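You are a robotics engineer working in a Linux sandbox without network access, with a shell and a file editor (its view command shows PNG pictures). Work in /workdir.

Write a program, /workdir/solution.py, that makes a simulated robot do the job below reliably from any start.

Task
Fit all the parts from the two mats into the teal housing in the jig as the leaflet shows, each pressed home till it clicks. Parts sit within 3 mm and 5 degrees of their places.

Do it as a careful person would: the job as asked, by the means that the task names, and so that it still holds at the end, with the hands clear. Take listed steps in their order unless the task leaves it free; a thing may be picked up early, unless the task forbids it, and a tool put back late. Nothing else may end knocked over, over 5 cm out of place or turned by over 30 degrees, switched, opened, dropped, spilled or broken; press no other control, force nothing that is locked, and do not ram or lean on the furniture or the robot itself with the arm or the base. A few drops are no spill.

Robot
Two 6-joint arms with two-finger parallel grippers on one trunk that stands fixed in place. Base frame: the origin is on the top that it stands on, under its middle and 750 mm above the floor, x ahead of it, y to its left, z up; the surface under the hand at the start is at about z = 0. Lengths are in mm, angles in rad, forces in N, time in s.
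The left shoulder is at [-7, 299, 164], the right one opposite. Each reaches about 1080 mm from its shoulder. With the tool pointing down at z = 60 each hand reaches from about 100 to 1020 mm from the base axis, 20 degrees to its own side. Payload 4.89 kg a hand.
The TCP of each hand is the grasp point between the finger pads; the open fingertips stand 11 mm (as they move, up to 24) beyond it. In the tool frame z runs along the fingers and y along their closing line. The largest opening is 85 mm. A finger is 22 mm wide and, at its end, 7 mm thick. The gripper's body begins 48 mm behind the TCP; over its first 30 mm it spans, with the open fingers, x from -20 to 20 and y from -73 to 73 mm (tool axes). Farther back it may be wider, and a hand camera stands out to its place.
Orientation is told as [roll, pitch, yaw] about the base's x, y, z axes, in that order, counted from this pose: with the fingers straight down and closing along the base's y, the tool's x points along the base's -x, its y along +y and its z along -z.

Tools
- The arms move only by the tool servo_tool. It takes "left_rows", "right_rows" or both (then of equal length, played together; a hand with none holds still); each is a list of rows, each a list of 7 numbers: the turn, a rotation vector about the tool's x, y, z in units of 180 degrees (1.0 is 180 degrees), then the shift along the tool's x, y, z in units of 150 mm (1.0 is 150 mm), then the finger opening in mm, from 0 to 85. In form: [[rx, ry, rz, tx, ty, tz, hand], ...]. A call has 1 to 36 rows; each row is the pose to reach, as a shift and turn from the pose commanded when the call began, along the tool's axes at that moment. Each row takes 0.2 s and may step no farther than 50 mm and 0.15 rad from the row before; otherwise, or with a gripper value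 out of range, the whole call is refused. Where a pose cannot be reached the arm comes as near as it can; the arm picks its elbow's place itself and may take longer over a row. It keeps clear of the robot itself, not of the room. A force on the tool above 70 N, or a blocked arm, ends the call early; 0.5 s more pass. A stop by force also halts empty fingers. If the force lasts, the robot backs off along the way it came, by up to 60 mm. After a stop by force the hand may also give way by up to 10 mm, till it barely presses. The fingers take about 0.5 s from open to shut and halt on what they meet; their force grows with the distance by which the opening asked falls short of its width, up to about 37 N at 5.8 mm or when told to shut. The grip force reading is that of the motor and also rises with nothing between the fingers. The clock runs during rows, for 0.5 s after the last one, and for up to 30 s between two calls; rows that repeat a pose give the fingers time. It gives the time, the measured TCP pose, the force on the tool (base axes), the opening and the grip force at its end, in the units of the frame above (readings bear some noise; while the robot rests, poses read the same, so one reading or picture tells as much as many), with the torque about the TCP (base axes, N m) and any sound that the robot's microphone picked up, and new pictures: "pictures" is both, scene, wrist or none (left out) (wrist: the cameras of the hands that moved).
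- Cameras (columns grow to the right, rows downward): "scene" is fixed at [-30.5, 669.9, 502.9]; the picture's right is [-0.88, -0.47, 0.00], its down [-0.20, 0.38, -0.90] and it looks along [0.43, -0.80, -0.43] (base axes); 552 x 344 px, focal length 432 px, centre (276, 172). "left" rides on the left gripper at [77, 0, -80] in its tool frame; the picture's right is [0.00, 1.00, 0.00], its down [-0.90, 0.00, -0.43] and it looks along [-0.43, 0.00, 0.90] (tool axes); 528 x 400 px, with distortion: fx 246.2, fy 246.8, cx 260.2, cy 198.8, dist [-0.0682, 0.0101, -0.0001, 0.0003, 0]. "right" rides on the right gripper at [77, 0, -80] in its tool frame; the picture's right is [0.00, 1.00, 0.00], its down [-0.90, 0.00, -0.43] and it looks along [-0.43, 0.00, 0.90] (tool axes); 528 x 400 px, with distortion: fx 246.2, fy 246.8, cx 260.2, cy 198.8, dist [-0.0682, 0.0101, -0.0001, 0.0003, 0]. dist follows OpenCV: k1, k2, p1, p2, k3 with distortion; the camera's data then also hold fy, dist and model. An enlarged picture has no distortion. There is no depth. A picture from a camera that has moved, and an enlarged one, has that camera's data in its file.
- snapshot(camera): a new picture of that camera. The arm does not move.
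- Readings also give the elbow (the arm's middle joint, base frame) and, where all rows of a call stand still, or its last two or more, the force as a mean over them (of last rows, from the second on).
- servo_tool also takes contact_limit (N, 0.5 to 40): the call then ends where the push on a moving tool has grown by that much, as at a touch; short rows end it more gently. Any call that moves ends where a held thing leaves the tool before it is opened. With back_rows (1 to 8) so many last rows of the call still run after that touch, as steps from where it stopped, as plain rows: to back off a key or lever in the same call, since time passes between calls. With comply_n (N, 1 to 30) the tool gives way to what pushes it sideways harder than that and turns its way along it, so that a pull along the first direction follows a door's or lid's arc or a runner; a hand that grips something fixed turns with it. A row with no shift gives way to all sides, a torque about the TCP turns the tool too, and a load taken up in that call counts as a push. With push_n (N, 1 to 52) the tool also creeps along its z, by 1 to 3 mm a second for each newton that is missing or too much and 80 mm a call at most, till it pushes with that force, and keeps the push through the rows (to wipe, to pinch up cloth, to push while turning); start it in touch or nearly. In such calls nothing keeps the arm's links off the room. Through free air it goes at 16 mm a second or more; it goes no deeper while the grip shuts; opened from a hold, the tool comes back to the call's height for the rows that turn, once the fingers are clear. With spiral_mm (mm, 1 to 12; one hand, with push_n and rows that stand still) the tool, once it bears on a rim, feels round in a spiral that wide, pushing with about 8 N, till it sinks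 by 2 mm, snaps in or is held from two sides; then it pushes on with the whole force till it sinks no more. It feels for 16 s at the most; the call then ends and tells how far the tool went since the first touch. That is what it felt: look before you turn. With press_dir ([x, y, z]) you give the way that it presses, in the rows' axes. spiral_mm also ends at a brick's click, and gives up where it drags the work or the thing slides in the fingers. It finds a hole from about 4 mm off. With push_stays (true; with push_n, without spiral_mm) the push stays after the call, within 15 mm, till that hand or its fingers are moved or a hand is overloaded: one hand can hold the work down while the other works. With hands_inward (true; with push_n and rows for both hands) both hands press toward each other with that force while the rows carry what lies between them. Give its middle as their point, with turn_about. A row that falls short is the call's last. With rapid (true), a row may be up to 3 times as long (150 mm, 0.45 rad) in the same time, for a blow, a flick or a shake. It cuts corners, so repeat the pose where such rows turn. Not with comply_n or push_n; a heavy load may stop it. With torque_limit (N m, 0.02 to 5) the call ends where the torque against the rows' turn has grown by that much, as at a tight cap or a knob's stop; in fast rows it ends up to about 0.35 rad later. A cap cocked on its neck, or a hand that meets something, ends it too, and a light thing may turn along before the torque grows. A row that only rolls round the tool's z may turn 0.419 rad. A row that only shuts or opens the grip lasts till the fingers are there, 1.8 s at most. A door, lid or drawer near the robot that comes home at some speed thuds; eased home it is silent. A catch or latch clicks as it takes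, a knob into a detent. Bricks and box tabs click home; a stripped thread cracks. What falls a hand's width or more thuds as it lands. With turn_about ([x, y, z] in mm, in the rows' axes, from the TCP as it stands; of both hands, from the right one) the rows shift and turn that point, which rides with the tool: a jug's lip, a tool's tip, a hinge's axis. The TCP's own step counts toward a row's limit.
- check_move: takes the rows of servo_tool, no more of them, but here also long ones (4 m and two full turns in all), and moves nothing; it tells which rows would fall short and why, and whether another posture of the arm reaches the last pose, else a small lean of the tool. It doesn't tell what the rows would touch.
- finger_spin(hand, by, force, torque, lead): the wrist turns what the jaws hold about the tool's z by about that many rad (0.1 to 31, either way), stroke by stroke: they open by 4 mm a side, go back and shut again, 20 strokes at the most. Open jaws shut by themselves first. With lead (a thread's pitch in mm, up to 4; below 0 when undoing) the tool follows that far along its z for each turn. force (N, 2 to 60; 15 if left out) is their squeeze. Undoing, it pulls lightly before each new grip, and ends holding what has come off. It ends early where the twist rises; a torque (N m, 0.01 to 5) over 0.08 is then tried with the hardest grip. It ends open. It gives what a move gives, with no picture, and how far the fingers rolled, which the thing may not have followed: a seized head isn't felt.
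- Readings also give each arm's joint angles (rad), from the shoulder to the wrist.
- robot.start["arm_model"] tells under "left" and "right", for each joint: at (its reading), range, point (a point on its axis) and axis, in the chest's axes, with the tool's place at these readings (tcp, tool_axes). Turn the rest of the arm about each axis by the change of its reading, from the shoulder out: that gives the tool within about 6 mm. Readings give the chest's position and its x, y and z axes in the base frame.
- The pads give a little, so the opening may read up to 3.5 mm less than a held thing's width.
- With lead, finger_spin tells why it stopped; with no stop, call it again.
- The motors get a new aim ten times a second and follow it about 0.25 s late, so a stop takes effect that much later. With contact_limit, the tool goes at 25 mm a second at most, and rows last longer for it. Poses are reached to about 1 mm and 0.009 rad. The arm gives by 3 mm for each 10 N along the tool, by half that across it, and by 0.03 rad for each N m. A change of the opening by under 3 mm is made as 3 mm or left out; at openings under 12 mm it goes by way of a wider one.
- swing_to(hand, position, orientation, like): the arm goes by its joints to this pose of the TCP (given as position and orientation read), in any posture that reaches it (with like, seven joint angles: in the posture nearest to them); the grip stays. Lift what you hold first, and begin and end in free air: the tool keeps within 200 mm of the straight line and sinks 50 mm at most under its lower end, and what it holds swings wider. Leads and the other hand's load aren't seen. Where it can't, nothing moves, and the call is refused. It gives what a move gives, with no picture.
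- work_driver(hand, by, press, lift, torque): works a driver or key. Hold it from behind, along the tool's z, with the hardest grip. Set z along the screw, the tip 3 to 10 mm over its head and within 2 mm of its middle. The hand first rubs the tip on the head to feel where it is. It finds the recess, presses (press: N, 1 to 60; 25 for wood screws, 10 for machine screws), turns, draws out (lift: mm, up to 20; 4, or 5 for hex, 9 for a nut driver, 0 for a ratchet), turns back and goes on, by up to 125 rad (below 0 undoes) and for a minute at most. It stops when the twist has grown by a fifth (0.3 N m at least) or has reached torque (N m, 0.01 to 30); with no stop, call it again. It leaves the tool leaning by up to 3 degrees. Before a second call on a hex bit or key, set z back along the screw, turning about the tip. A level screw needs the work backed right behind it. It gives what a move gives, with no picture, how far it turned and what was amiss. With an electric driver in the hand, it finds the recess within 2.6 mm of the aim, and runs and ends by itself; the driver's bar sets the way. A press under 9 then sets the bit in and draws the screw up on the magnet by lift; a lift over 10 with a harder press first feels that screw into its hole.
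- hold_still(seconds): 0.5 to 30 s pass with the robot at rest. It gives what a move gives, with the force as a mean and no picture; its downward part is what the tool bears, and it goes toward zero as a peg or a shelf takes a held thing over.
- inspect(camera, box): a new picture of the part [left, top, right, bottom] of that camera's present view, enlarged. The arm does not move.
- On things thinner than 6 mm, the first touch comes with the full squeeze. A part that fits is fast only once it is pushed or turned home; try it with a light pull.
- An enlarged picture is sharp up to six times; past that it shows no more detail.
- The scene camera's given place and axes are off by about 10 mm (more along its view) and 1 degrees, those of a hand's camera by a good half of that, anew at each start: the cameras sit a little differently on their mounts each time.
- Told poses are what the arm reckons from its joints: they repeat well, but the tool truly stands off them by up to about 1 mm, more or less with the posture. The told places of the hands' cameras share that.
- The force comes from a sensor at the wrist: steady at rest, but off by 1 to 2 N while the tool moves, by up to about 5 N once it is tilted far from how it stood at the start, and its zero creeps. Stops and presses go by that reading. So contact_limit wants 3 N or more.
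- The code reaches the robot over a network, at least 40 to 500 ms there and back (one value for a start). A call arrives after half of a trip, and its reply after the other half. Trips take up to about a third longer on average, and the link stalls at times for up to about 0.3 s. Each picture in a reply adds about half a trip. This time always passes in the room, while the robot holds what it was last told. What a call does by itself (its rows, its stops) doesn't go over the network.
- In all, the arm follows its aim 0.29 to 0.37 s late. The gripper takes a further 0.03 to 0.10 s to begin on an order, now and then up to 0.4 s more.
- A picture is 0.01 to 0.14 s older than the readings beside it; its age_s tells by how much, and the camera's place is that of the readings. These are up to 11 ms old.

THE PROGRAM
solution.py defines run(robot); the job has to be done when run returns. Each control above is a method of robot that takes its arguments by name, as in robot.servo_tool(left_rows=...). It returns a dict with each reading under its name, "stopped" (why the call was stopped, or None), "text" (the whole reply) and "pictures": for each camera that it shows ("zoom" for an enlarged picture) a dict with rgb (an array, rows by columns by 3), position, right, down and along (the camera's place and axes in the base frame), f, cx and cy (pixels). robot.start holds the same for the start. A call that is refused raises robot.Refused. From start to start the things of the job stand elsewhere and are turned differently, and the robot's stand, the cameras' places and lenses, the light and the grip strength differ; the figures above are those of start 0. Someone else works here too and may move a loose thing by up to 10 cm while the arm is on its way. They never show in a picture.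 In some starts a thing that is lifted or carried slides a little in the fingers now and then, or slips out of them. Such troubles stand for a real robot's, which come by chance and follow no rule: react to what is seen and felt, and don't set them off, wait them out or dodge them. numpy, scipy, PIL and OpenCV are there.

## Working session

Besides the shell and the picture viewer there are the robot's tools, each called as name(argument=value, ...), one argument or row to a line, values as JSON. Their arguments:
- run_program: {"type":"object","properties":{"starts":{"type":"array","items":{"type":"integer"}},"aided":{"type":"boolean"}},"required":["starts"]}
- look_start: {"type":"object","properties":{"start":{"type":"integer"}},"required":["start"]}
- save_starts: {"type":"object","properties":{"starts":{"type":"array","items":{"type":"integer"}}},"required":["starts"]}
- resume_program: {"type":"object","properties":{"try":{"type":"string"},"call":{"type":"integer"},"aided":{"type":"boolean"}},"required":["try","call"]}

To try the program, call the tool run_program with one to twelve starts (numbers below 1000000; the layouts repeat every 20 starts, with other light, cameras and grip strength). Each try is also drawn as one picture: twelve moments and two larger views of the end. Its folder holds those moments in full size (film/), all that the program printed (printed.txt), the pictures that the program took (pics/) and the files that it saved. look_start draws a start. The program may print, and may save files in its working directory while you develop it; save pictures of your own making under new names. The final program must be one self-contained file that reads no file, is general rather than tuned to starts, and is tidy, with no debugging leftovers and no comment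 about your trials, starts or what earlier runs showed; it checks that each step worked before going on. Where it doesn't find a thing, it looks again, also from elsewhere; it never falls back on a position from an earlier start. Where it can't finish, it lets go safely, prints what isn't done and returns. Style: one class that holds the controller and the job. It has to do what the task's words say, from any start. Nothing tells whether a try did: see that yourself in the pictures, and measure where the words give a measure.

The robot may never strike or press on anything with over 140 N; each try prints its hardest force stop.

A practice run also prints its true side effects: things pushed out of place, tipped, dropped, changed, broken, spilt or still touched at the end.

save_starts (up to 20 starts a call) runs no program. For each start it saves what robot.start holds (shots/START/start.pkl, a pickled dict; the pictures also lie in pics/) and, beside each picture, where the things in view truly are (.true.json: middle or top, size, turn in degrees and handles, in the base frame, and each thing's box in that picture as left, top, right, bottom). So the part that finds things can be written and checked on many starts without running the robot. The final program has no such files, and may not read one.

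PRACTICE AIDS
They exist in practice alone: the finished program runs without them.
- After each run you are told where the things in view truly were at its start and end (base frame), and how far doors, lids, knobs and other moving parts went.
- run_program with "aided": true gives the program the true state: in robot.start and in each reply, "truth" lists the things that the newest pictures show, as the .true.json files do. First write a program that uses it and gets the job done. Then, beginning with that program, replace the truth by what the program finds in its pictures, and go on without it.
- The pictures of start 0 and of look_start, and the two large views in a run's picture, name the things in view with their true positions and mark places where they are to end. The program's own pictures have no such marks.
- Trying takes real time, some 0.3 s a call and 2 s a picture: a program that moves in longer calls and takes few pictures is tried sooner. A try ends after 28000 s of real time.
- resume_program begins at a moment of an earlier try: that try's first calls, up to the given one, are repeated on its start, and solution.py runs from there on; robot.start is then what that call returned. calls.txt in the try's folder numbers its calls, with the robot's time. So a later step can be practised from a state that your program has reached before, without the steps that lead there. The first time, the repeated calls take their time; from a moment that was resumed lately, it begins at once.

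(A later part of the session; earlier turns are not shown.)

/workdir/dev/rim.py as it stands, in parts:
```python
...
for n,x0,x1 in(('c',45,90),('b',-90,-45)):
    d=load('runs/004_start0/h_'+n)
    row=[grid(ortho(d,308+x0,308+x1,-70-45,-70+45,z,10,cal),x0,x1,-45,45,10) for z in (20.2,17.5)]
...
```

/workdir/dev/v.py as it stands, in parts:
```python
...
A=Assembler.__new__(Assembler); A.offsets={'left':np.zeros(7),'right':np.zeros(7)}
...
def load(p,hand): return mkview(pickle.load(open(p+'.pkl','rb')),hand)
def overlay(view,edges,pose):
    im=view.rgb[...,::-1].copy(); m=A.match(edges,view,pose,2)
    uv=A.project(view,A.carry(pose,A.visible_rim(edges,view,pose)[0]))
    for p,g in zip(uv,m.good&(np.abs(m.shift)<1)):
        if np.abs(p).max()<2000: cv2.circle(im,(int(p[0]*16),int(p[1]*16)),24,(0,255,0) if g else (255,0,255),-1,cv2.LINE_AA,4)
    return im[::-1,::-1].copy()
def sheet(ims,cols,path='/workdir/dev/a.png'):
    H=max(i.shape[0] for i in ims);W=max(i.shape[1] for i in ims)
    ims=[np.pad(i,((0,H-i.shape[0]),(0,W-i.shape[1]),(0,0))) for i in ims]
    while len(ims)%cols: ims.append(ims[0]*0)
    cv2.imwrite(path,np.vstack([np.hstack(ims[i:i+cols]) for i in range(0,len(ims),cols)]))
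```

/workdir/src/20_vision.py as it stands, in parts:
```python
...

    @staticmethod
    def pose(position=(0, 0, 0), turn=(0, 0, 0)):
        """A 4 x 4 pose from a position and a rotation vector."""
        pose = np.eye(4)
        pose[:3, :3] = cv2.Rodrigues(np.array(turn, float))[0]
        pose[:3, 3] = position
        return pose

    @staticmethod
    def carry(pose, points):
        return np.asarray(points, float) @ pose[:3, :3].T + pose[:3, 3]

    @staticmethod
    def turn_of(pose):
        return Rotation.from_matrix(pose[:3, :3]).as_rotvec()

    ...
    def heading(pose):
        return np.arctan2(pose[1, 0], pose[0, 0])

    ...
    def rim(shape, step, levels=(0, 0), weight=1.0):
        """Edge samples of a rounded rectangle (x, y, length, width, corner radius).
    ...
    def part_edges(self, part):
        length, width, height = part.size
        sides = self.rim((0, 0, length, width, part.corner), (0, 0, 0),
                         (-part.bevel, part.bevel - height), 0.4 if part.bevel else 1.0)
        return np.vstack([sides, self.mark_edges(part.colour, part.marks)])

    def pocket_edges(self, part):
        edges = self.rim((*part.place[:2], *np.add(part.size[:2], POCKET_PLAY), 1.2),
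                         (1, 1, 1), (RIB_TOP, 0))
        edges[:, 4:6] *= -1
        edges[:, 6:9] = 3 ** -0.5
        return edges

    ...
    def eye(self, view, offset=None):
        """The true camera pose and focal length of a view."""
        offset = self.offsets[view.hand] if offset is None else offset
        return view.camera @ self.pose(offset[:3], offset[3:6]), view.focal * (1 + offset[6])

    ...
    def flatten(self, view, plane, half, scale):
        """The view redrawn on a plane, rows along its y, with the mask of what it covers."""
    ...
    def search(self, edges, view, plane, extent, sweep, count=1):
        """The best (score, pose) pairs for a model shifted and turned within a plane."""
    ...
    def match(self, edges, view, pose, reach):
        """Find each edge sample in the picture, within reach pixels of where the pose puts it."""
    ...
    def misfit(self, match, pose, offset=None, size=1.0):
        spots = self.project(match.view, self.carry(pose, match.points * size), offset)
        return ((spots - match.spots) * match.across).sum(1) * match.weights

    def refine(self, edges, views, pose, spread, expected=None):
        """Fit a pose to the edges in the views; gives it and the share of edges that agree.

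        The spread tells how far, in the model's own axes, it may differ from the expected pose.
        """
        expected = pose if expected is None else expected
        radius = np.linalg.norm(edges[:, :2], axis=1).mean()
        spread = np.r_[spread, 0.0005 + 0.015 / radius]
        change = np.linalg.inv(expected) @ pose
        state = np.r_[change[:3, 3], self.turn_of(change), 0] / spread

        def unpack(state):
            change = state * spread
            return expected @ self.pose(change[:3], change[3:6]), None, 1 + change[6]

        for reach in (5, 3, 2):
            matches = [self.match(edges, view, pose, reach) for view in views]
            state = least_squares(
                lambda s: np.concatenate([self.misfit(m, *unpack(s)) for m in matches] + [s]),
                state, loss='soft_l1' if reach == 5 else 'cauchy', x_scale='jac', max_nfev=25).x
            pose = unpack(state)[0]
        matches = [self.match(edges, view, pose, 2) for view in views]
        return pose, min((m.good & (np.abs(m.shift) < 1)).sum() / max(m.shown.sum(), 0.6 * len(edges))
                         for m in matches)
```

View /workdir/dev/a.png

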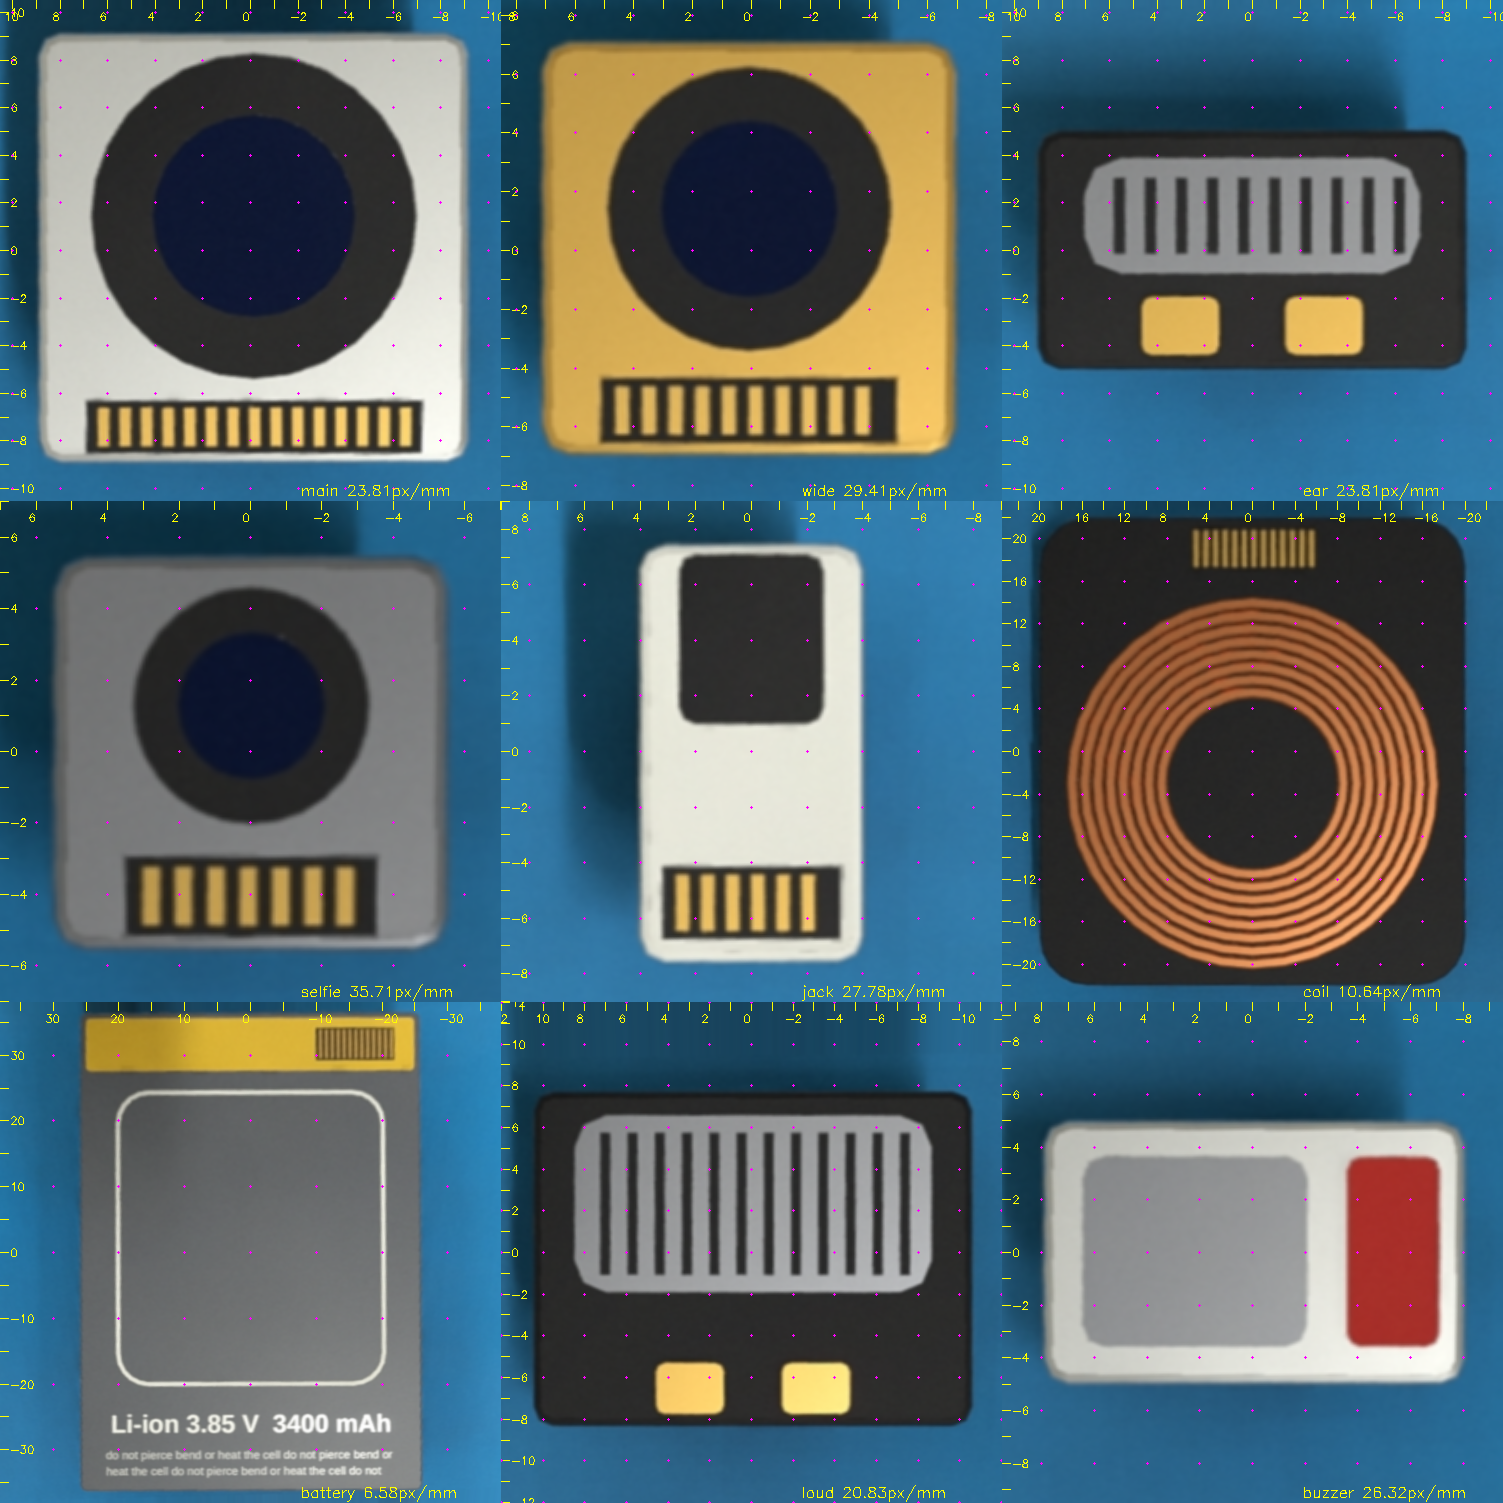

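View /workdir/dev/b.png

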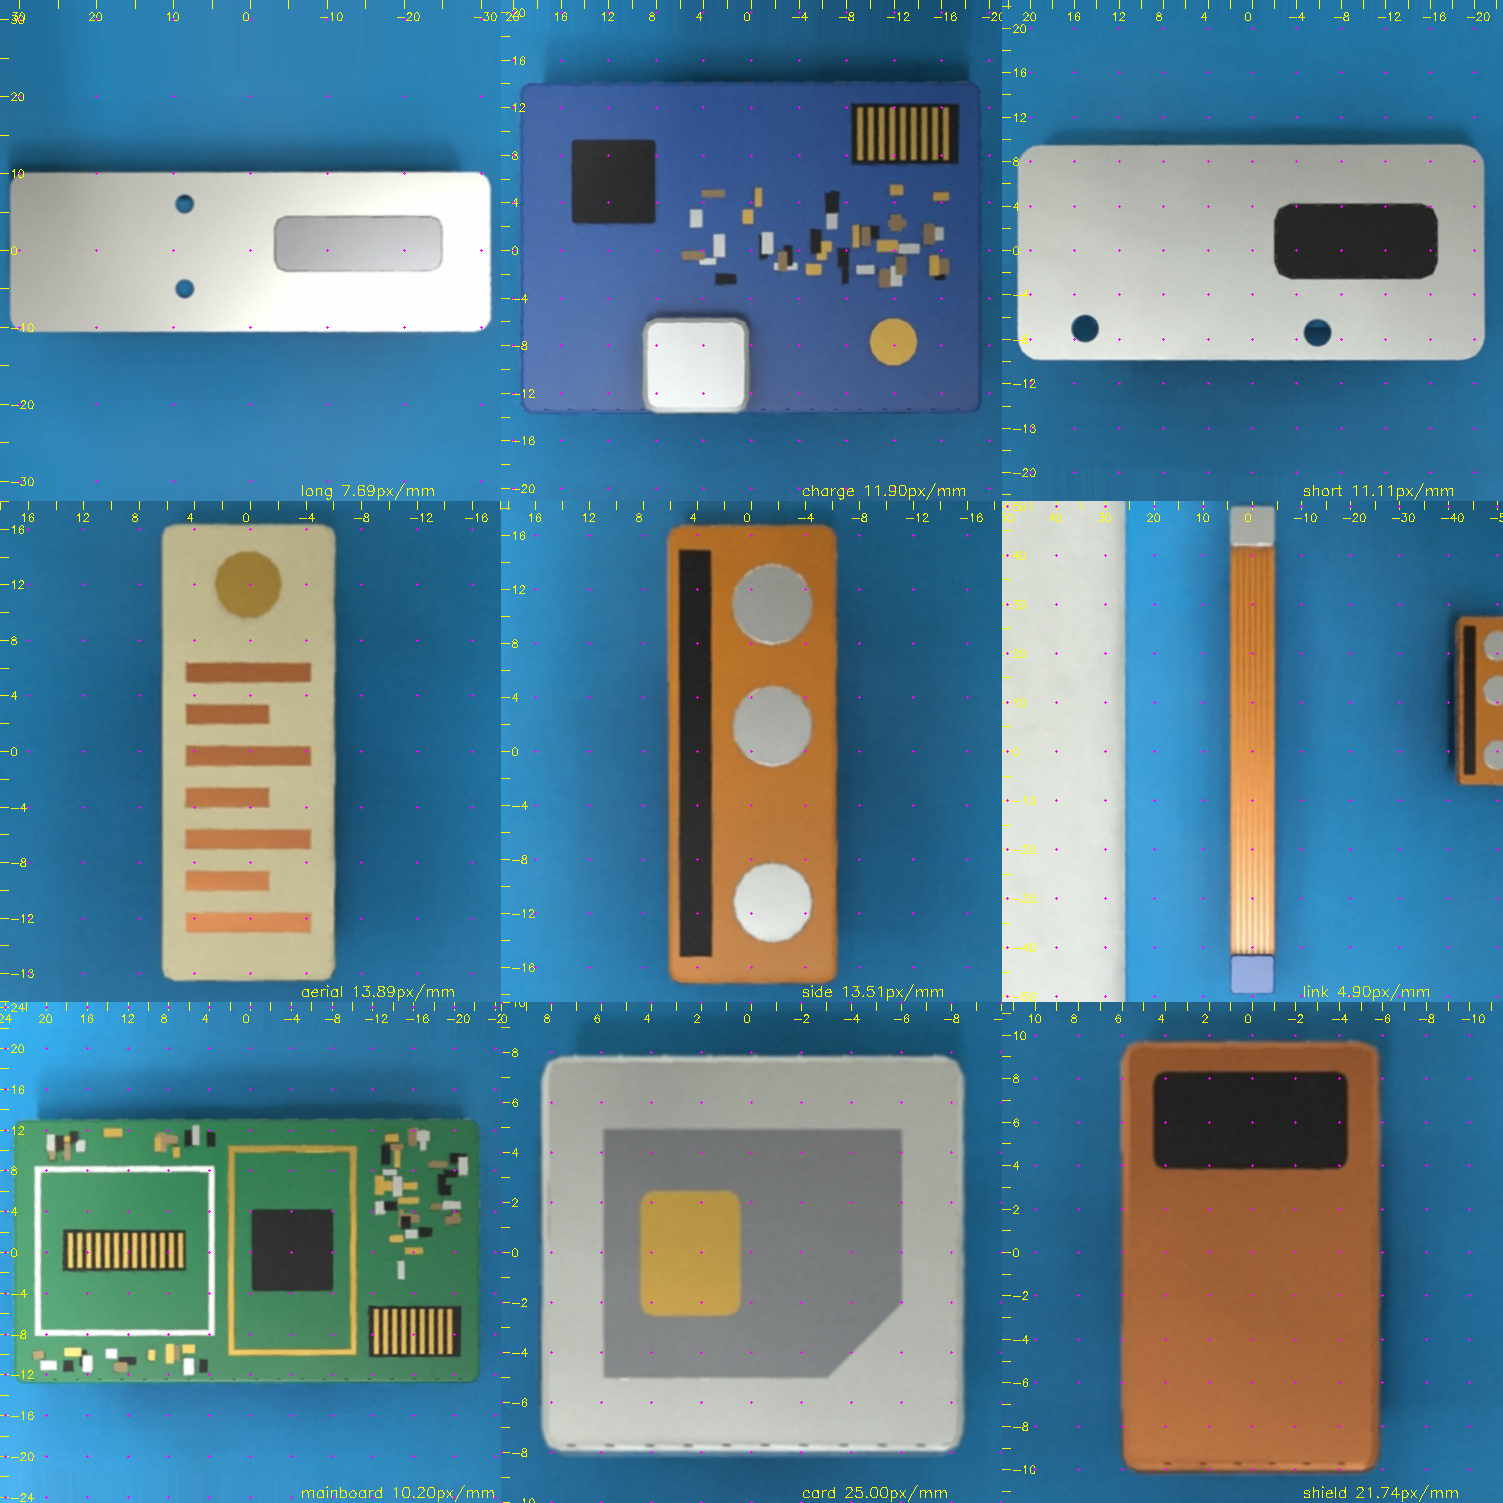

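```bash
cd /workdir; python3 - <<'E'
s=open('src/20_vision.py').read()
a=s.index("            state = least_squares(");b=s.index("            pose = unpack(state)[0]")
s=s[:a]+"""            state = self.solve(
                lambda s: np.concatenate([self.misfit(m, *unpack(s)) for m in matches] + [s]), state)
"""+s[b:]
s=s.replace("    def refine(self","""    @staticmethod
    def solve(residuals, state):
        \"\"\"Robust Gauss-Newton steps on residuals given in standard deviations.\"\"\"
        for tolerance in (10, 3, 1):
            base = residuals(state)
            slopes = np.array([residuals(state + step) - base
                               for step in 1e-4 * np.eye(len(state))]).T / 1e-4
            change = np.zeros(len(state))
            for _ in range(5):
                trust = (1 + ((base + slopes @ change) / tolerance) ** 2) ** -0.5
                change = np.linalg.lstsq(slopes * trust[:, None], -base * trust, rcond=None)[0]
            state = state + change
        return state

    def refine(self""")
open('src/20_vision.py','w').write(s)
E
cat > dev/model0.py <<'E'
COLOURS.update(silver=(200,200,195),black=(40,40,40),navy=(15,22,55),gold=(225,180,80),grey=(140,140,142),slate=(100,102,104),white=(235,235,225),copper=(190,110,55),red=(175,45,40),blue=(55,85,155),green=(50,135,80),cream=(190,185,140),brass=(170,135,55))
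def box(x,y,l,w,r,c,z=0): return [x,y,l,w,r,c,z]
def disc(x,y,r,c,z=0): return [x,y,2*r,2*r,r,c,z]
M={
'main':((18,18,7),1.2,.3,'silver',[disc(1.4,0,6.8,'black'),disc(1.4,0,4.2,'navy'),box(-7.5,0,2.2,14.2,0,'black')]),
'wide':((14,14,6),1.2,.3,'gold',[disc(1.4,0,4.8,'black'),disc(1.4,0,2.97,'navy'),box(-5.5,0,2.2,10,0,'black')]),
'selfie':((11,11,5),1.2,.3,'grey',[disc(1.3,0,3.3,'black'),disc(1.3,0,2.05,'navy'),box(-4,0,2.2,7,0,'black')]),
'ear':((10,18,5),1.2,.3,'black',[box(1.45,0,4.85,14.1,1.6,'grey'),box(-3.2,3,2.4,3.2,.4,'gold'),box(-3.2,-3,2.4,3.2,.4,'gold')]),
'jack':((15,8,5),1.2,.3,'silver',[box(4.1,0,6.1,5.1,.7,'black'),box(-5.4,0,2.6,6.4,0,'black')]),
'coil':((44,40,1.5),4.5,0,'black',[disc(-3,0,17.3,'copper'),disc(-3,0,8.1,'black'),box(19,0,3.5,11.3,0,'gold')]),
'battery':((73,52,6),1.2,.3,'slate',[box(31.7,0,8,50,.5,'gold'),box(2.2,0,44.8,40.8,5,'white'),box(2.2,0,43.5,39.5,5,'slate')]),
'loud':((16,21,5),1.2,.3,'black',[box(2.6,0,8.5,17.2,1.8,'grey'),box(-6.3,3,2.4,3.2,.4,'gold'),box(-6.3,-3,2.4,3.2,.4,'gold')]),
'buzzer':((10,16,4.6),1.2,.3,'silver',[box(0,2.2,7.2,8.5,.8,'grey'),box(0,-5.35,7.2,3.5,.6,'red')]),
'long':((21,62,1),2,0,'silver',[disc(6.2,8.7,1.25,'slate'),disc(-4.8,8.7,1.25,'slate'),box(1,-14,7,22,2,'grey',.5)]),
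'charge':((28,39,3.3),1.2,.2,'blue',[box(5.7,11.5,7,7,0,'black'),box(9.7,-13,5,9,0,'black'),disc(-7.8,-12,2,'gold'),box(-9.8,4.5,7.6,8.4,1.2,'silver',2)]),
'short':((19,42,1),2,0,'silver',[disc(-6.9,15,1.25,'slate'),disc(-7.3,-6,1.25,'slate'),box(1,-9.3,6.7,14.7,1.5,'black',.3)]),
'aerial':((33,12.5,3),1.2,.2,'cream',[disc(12,0,2.4,'brass')]+[box(x,0,1.4,9,0,'copper') for x in(5.7,-.3,-6.3,-12.3)]+[box(x,1.5,1.4,6,0,'copper') for x in(2.7,-3.3,-9.3)]),
'side':((34,12.5,3),1.2,.2,'copper',[box(0,4.1,30,2.4,0,'black')]+[disc(x,-1.5,3,'silver') for x in(11,2,-11)]),
'link':((99,9,1.2),1,0,'copper',[box(45.5,0,8,8.6,.8,'silver',1.5),box(-45.5,0,8,8.6,.8,'blue',1.5)]),
'mainboard':((26,46,3.5),1.2,.2,'green',[box(0,12.5,16.7,17.7,0,'white'),box(0,12.5,15.5,16.5,0,'green'),box(0,-4.5,20.6,12.6,0,'gold'),box(0,-4.5,19.4,11.4,0,'green'),box(0,-4.5,8,8,0,'black'),box(0,12,4,12,0,'black'),box(-8,-16.5,5,9,0,'black')]),
'card':((16,17,3),1.2,.2,'silver',[box(0,0,10,12,0,'grey'),box(0,2.5,5,4,.6,'gold')]),
'shield':((20,12,3),1.2,.2,'copper',[box(6.3,0,4.5,9,.5,'black')]),
}
E
cat > dev/parts2.py <<'E'
exec(open('dev/v.py').read()); exec(open('dev/model0.py').read())
c=pickle.load(open('dev/cal0.pkl','rb')); A.offsets={h:c[h][:7] for h in c}
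O=pickle.load(open('dev/parts1.pkl','rb')); ims=[]
for n,(size,cor,bev,col,marks) in M.items():
    T,hand,run=O[n]; V=[load(run+f'{n}_{t}',hand) for t in 'toq']+([load(run+f'link_e{k}',hand) for k in(0,1)] if n=='link' else [])
    p=Record(size=list(size),corner=cor,bevel=bev,colour=col,marks=marks)
    E=A.part_edges(p); T0=T
    for k in range(2): T,q=A.refine(E,V[:2],T,[2,2,2,.002,.002,.03])
    TV=[A.refine(E,[v],A.refine(E,[v],A.search(E,v,T,1.5,.001)[0][1],[1,1,.02,.002,.002,.01],T)[0],[1,1,.02,.002,.002,.01],T)[0] for v in V]
    for it in range(3):
        E=A.part_edges(p)
        idx=np.concatenate([np.full(len(A.rim((0,0,*p.size[:2],cor),(0,0,0))),0)]+[np.full(len(A.rim(m[:5],(0,0,0))),k+1) for k,m in enumerate(marks)])
        Ms=[A.match(E,v,t,4 if it==0 else 2) for v,t in zip(V,TV)]
        K=len(marks)+1; circ=np.array([False]+[2*m[4]>=max(m[2:4]) for m in marks])
        def res(x):
            D=x[4:4+5*K].reshape(K,5).copy(); D[circ,3]=D[circ,2]; r=[]; off=x[4+5*K:].reshape(-1,3)
            for j,m in enumerate(Ms):
                i=idx[m.good]; nn=E[m.good,4:6]; P=m.points.copy()
                P[:,:2]+=D[i,:2]+nn*D[i,2:4]/2
                P[:,2]+=np.where(i==0,-(P[:,2]<-bev-.01)*D[0,4],D[i,4])
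                r.append(A.misfit(Record(**{**vars(m),'points':P}),T@A.pose(x[:3]+off[j]*(1,1,0),(0,0,x[3]+off[j,2]*.02))))
            sg=np.array([[.001,.001,.3,.3,1]]+[[1,1,1,1,1 if m[6] else .001] for m in marks])
            return np.concatenate(r+[x[4:4+5*K]/sg.ravel(),off.ravel()/.05*2])
        x=np.zeros(4+5*K+3*len(V)); x=least_squares(res,x,x_scale='jac').x; x=least_squares(res,x,loss='cauchy',x_scale='jac').x
        off=x[4+5*K:].reshape(-1,3); TV=[T@A.pose(x[:3]+o*(1,1,0),(0,0,x[3]+o[2]*.02)) for o in off]
        T=T@A.pose(x[:3],(0,0,x[3])); D=x[4:4+5*K].reshape(K,5); D[circ,3]=D[circ,2]
        p.size=list(np.array(p.size)+D[0,2:5])
        for m,d,ci in zip(marks,D[1:],circ[1:]):
            for j in range(4): m[j]+=d[j]
            m[6]+=d[4]*(m[6]!=0)
            if ci: m[4]=m[2]/2
    E=A.part_edges(p)
    print(n,'size',np.array(p.size),'top',T[2,3].round(2),'yaw %.1f'%(A.heading(T)*1000),'off',np.abs(off).max().round(2),[round((m.good&(abs(m.shift)<1)).sum()/m.shown.sum(),2) for m in (A.match(E,v,t,2) for v,t in zip(V,TV))])
    print('    ',' | '.join(' '.join('%.2f'%v for v in m[:4])+' '+m[5]+(' z%.2f'%m[6] if m[6] else '') for m in marks))
    ims.append(cv2.resize(overlay(V[1],E,TV[1]),None,fx=.75,fy=.75,interpolation=cv2.INTER_AREA))
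ims+=[cv2.resize(load(f'runs/012_start0/link_e{k}','right').rgb[::-1,::-1,::-1],None,fx=.75,fy=.75) for k in(0,1)]
sheet(ims,5)
E
python3 dev/parts2.py
```

```text
Traceback (most recent call last):
  File "/workdir/dev/parts2.py", line 24, in <module>
    x=np.zeros(4+5*K+3*len(V)); x=least_squares(res,x,x_scale='jac').x; x=least_squares(res,x,loss='cauchy',x_scale='jac').x
                                  ~~~~~~~~~~~~~^^^^^^^^^^^^^^^^^^^^^
  File "/workdir/dev/parts2.py", line 20, in res
    P[:,2]+=np.where(i==0,-(P[:,2]<-bev-.01)*D[0,4],D[i,4])
                          ^^^^^^^^^^^^^^^^^^
TypeError: The numpy boolean negative, the `-` operator, is not supported, use the `~` operator or the logical_not function instead.
```

View /workdir/dev/a.png

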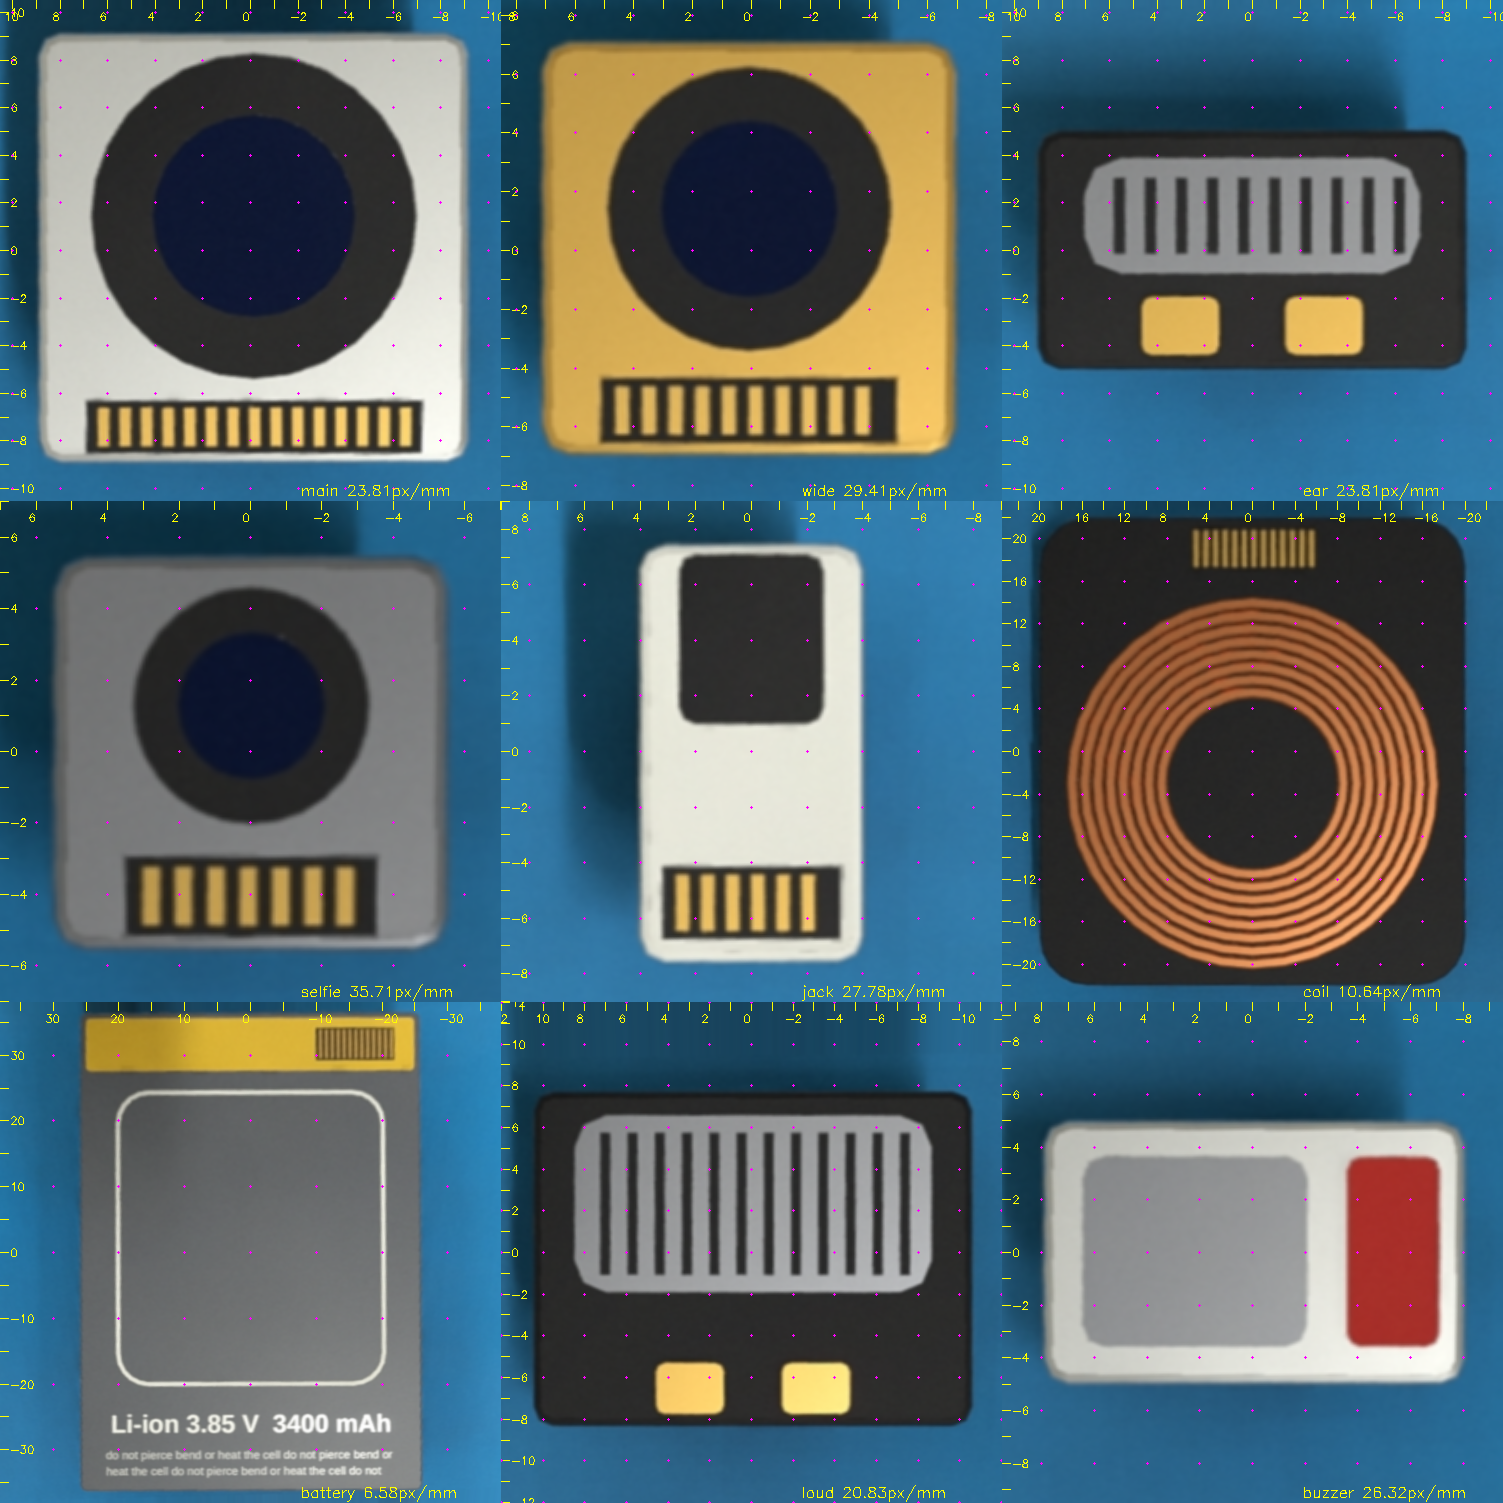

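```bash
cd /workdir; sed -i 's/-(P\[:,2\]<-bev-.01)\*D\[0,4\]/(P[:,2]<-bev-.01)*-D[0,4]/' dev/parts2.py; python3 dev/parts2.py
```

```text
main size [17.91 17.96  7.33] top 18.72 yaw -12.0 off 0.13 [np.float64(1.0), np.float64(0.69), np.float64(0.69)]
     1.33 0.00 13.54 13.54 black | 1.32 0.01 8.36 8.36 navy | -7.49 -0.01 2.19 14.04 black
wide size [13.95 14.02  6.45] top 17.37 yaw -12.2 off 0.11 [np.float64(1.0), np.float64(0.74), np.float64(0.7)]
     1.32 0.01 9.60 9.60 black | 1.32 0.02 5.92 5.92 navy | -5.52 0.01 2.20 10.04 black
selfie size [10.92 10.96  5.18] top 16.54 yaw -12.1 off 0.12 [np.float64(1.0), np.float64(0.74), np.float64(0.69)]
     1.31 -0.01 6.57 6.57 black | 1.30 -0.01 4.05 4.05 navy | -4.01 -0.02 2.21 7.01 black
ear size [ 9.9  17.88  5.13] top 16.98 yaw -11.8 off 0.02 [np.float64(1.0), np.float64(1.0), np.float64(0.91)]
     1.42 0.00 4.83 14.01 grey | -3.16 3.02 2.43 3.24 gold | -3.15 -2.97 2.43 3.24 gold
jack size [14.97  7.95  5.1 ] top 16.67 yaw -11.7 off 0.24 [np.float64(1.0), np.float64(0.82), np.float64(0.88)]
     4.09 -0.02 6.07 5.18 black | -5.36 -0.02 2.59 6.37 black
coil size [43.82 39.85  1.07] top 12.84 yaw -11.5 off 0.32 [np.float64(0.96), np.float64(0.94), np.float64(0.9)]
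     -2.99 -0.01 34.75 34.75 copper | -2.98 -0.02 16.00 16.00 black | 19.04 -0.10 3.47 11.34 gold
battery size [72.15 51.98  5.28] top 16.75 yaw -11.3 off 0.28 [np.float64(0.98), np.float64(0.97), np.float64(0.99)]
     31.93 0.01 8.09 50.12 gold | 2.38 -0.01 45.05 41.10 white | 2.38 -0.01 43.65 39.72 slate
loud size [15.92 20.87  5.26] top 16.93 yaw -11.6 off 0.2 [np.float64(1.0), np.float64(1.0), np.float64(0.97)]
     2.63 0.02 8.46 17.03 grey | -6.18 3.02 2.45 3.24 gold | -6.17 -2.99 2.44 3.26 gold
buzzer size [ 9.92 15.97  4.57] top 15.83 yaw -11.6 off 0.18 [np.float64(1.0), np.float64(0.87), np.float64(0.78)]
     0.05 2.25 7.22 8.53 grey | 0.06 -5.27 7.19 3.52 red
long size [20.66 62.14  1.63] top 12.54 yaw -11.4 off 0.22 [np.float64(1.0), np.float64(0.82), np.float64(0.85)]
     6.19 8.57 2.39 2.39 slate | -4.81 8.53 2.38 2.38 slate | 1.00 -13.88 7.25 21.81 grey z0.26
charge size [27.66 38.68  3.57] top 14.42 yaw 43.6 off 0.32 [np.float64(0.95), np.float64(0.73), np.float64(0.77)]
     5.52 11.46 6.99 6.99 black | 9.50 -12.98 4.95 8.98 black | -7.92 -12.01 3.93 3.93 gold | -9.93 4.29 7.76 8.38 silver z1.90
short size [19.68 42.99 -2.16] top 9.13 yaw 42.4 off 0.05 [np.float64(0.88), np.float64(0.95), np.float64(0.95)]
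     -6.81 15.39 2.51 2.51 slate | -7.20 -6.16 2.49 2.49 slate | 1.04 -9.63 6.84 14.99 black z0.69
aerial size [33.03 12.53  2.94] top 13.61 yaw 43.1 off 0.15 [np.float64(1.0), np.float64(0.7), np.float64(0.9)]
     12.05 -0.01 4.75 4.75 brass | 5.71 0.01 1.40 9.04 copper | -0.30 -0.01 1.41 9.05 copper | -6.32 0.01 1.41 9.05 copper | -12.34 -0.00 1.42 9.04 copper | 2.70 1.51 1.41 5.99 copper | -3.31 1.52 1.41 6.00 copper | -9.33 1.52 1.41 6.01 copper
side size [33.91 12.45  3.44] top 14.34 yaw 42.7 off 0.34 [np.float64(1.0), np.float64(0.94), np.float64(0.86)]
     0.00 4.18 29.99 2.37 black | 11.05 -1.50 5.88 5.88 silver | 2.04 -1.50 5.86 5.86 silver | -10.95 -1.51 5.83 5.83 silver
link size [99.76  9.07  0.79] top 11.37 yaw 43.3 off 1.08 [np.float64(0.78), np.float64(0.81), np.float64(0.73), np.float64(0.94), np.float64(0.39)]
     45.32 -0.00 7.90 8.93 silver z1.57 | -45.78 -0.34 8.20 8.39 blue z1.25
mainboard size [25.8  45.73  3.42] top 14.4 yaw 43.4 off 0.17 [np.float64(0.99), np.float64(0.89), np.float64(0.91)]
     -0.05 11.97 16.68 17.67 white | -0.06 11.96 15.47 16.46 green | -0.03 -4.50 20.65 12.62 gold | -0.05 -4.49 19.30 11.32 green | -0.03 -4.51 8.01 7.99 black | -0.03 12.00 4.00 12.06 black | -8.04 -16.52 5.00 9.05 black
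card size [15.94 16.93  2.86] top 13.96 yaw 43.4 off 0.26 [np.float64(0.94), np.float64(0.94), np.float64(0.94)]
     0.01 -0.00 9.96 11.95 grey | 0.02 2.48 4.99 4.00 gold
shield size [19.89 11.92  2.73] top 13.59 yaw 43.6 off 0.16 [np.float64(1.0), np.float64(1.0), np.float64(1.0)]
     6.25 -0.00 4.48 8.98 black
```

```bash
cd /workdir; cat > dev/hous2.py <<'E'
exec(open('dev/v.py').read())
c=pickle.load(open('dev/cal0.pkl','rb')); A.offsets={h:c[h][:7] for h in c}
PK={'main':(67,24,18,18),'wide':(46,24,14,14),'ear':(72,1,10,18),'selfie':(71.5,-16.5,11,11),'jack':(69.5,-29,15,8),'mainboard':(46,-11,26,46),'battery':(-7.5,8,73,52),'side':(11,-27.75,34,12.5),'aerial':(-27.5,-27.75,33,12.5),'buzzer':(-53,25,10,16),'loud':(-69,22.5,16,21),'charge':(-63,-14.5,28,39)}
E=np.vstack([A.pocket_edges(Record(place=v[:2],size=v[2:])) for v in PK.values()])
H=A.pose(c['left'][7:10],c['left'][10:13])
V={n:load('runs/004_start0/h_'+n,'left') for n in 'abcdef'}
for i in (0,1,3,4,6,7): V[str(i)]=load(f'runs/011_start0/left_c{i}','left')
HV={n:A.refine(E,[v],A.refine(E,[v],H,[.5,.5,.3,.001,.001,.002])[0],[.5,.5,.3,.001,.001,.002],H)[0] for n,v in V.items()}
# wall
def fitrect(shape,z,step,names):
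    x=np.r_[shape[:4],z]
    for it in range(3):
        Ed=A.rim((*x[:4],shape[4]),step,(x[4],x[4])); Ms=[A.match(Ed,V[n],HV[n],4 if it==0 else 2) for n in names]
        circ=2*shape[4]>=max(shape[2:4])
        def res(d):
            r=[]
            for n,m in zip(names,Ms):
                P=m.points.copy(); P[:,:2]+=d[:2]+Ed[m.good,4:6]*(d[2:4] if not circ else d[2])/2; P[:,2]+=d[4]
                r.append(A.misfit(Record(**{**vars(m),'points':P}),HV[n]))
            return np.concatenate(r+[d*.3])
        d=A.solve(res,np.zeros(5)); x+=d
        if circ: x[3]=x[2]; shape=(*x[:4],x[2]/2)
    return x,np.median(np.abs(res(d)))*.3
print('outer',fitrect((0,0,164,78,10),8,(.3,-1,-1),list(V)))
print('inner',fitrect((0,0,160.6,74.6,9),8,(.3,1,1),list(V)))
ims=[]
for n,cx,cy in (('b',-68.5,8.7),('f',-68.5,8.7),('c',63,5),('c',62.5,-16),('a',63,5),('e',63,5)):
    for z in (5.5,7.5):
        im,_=A.flatten(V[n],HV[n]@A.pose((cx,cy,z)),160,16); im=np.clip(im,0,255).astype(np.uint8)[...,::-1].transpose(1,0,2)[::-1,::-1].copy()
        for a in range(0,321,32):
            for b in range(0,321,32): cv2.circle(im,(a,b),1,(255,0,255) if (a,b)!=(160,160) else (0,0,255),-1)
        cv2.putText(im,f'{n} {cx},{cy} z{z}',(5,14),0,.5,(0,255,255),1); ims.append(im)
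sheet(ims,4,'dev/b.png')
ims=[]
for n in '0346':
    im,_=A.flatten(V[n],HV[n]@A.pose((0,0,3)),330,3); im=np.clip(im,0,255).astype(np.uint8)[...,::-1].transpose(1,0,2)[::-1,::-1].copy()
    for a in range(0,661,30):
        for b in range(0,661,30): cv2.circle(im,(a,b),1,(0,255,255),-1)
    ims.append(im[:,120:-120])
sheet(ims,4)
E
python3 dev/hous2.py
```

```text
Traceback (most recent call last):
  File "/workdir/dev/hous2.py", line 24, in <module>
    print('outer',fitrect((0,0,164,78,10),8,(.3,-1,-1),list(V)))
                  ~~~~~~~^^^^^^^^^^^^^^^^^^^^^^^^^^^^^^^^^^^^^^
  File "/workdir/dev/hous2.py", line 21, in fitrect
    d=A.solve(res,np.zeros(5)); x+=d
                                ^^^^
numpy._core._exceptions._UFuncOutputCastingError: Cannot cast ufunc 'add' output from dtype('float64') to dtype('int64') with casting rule 'same_kind'
```

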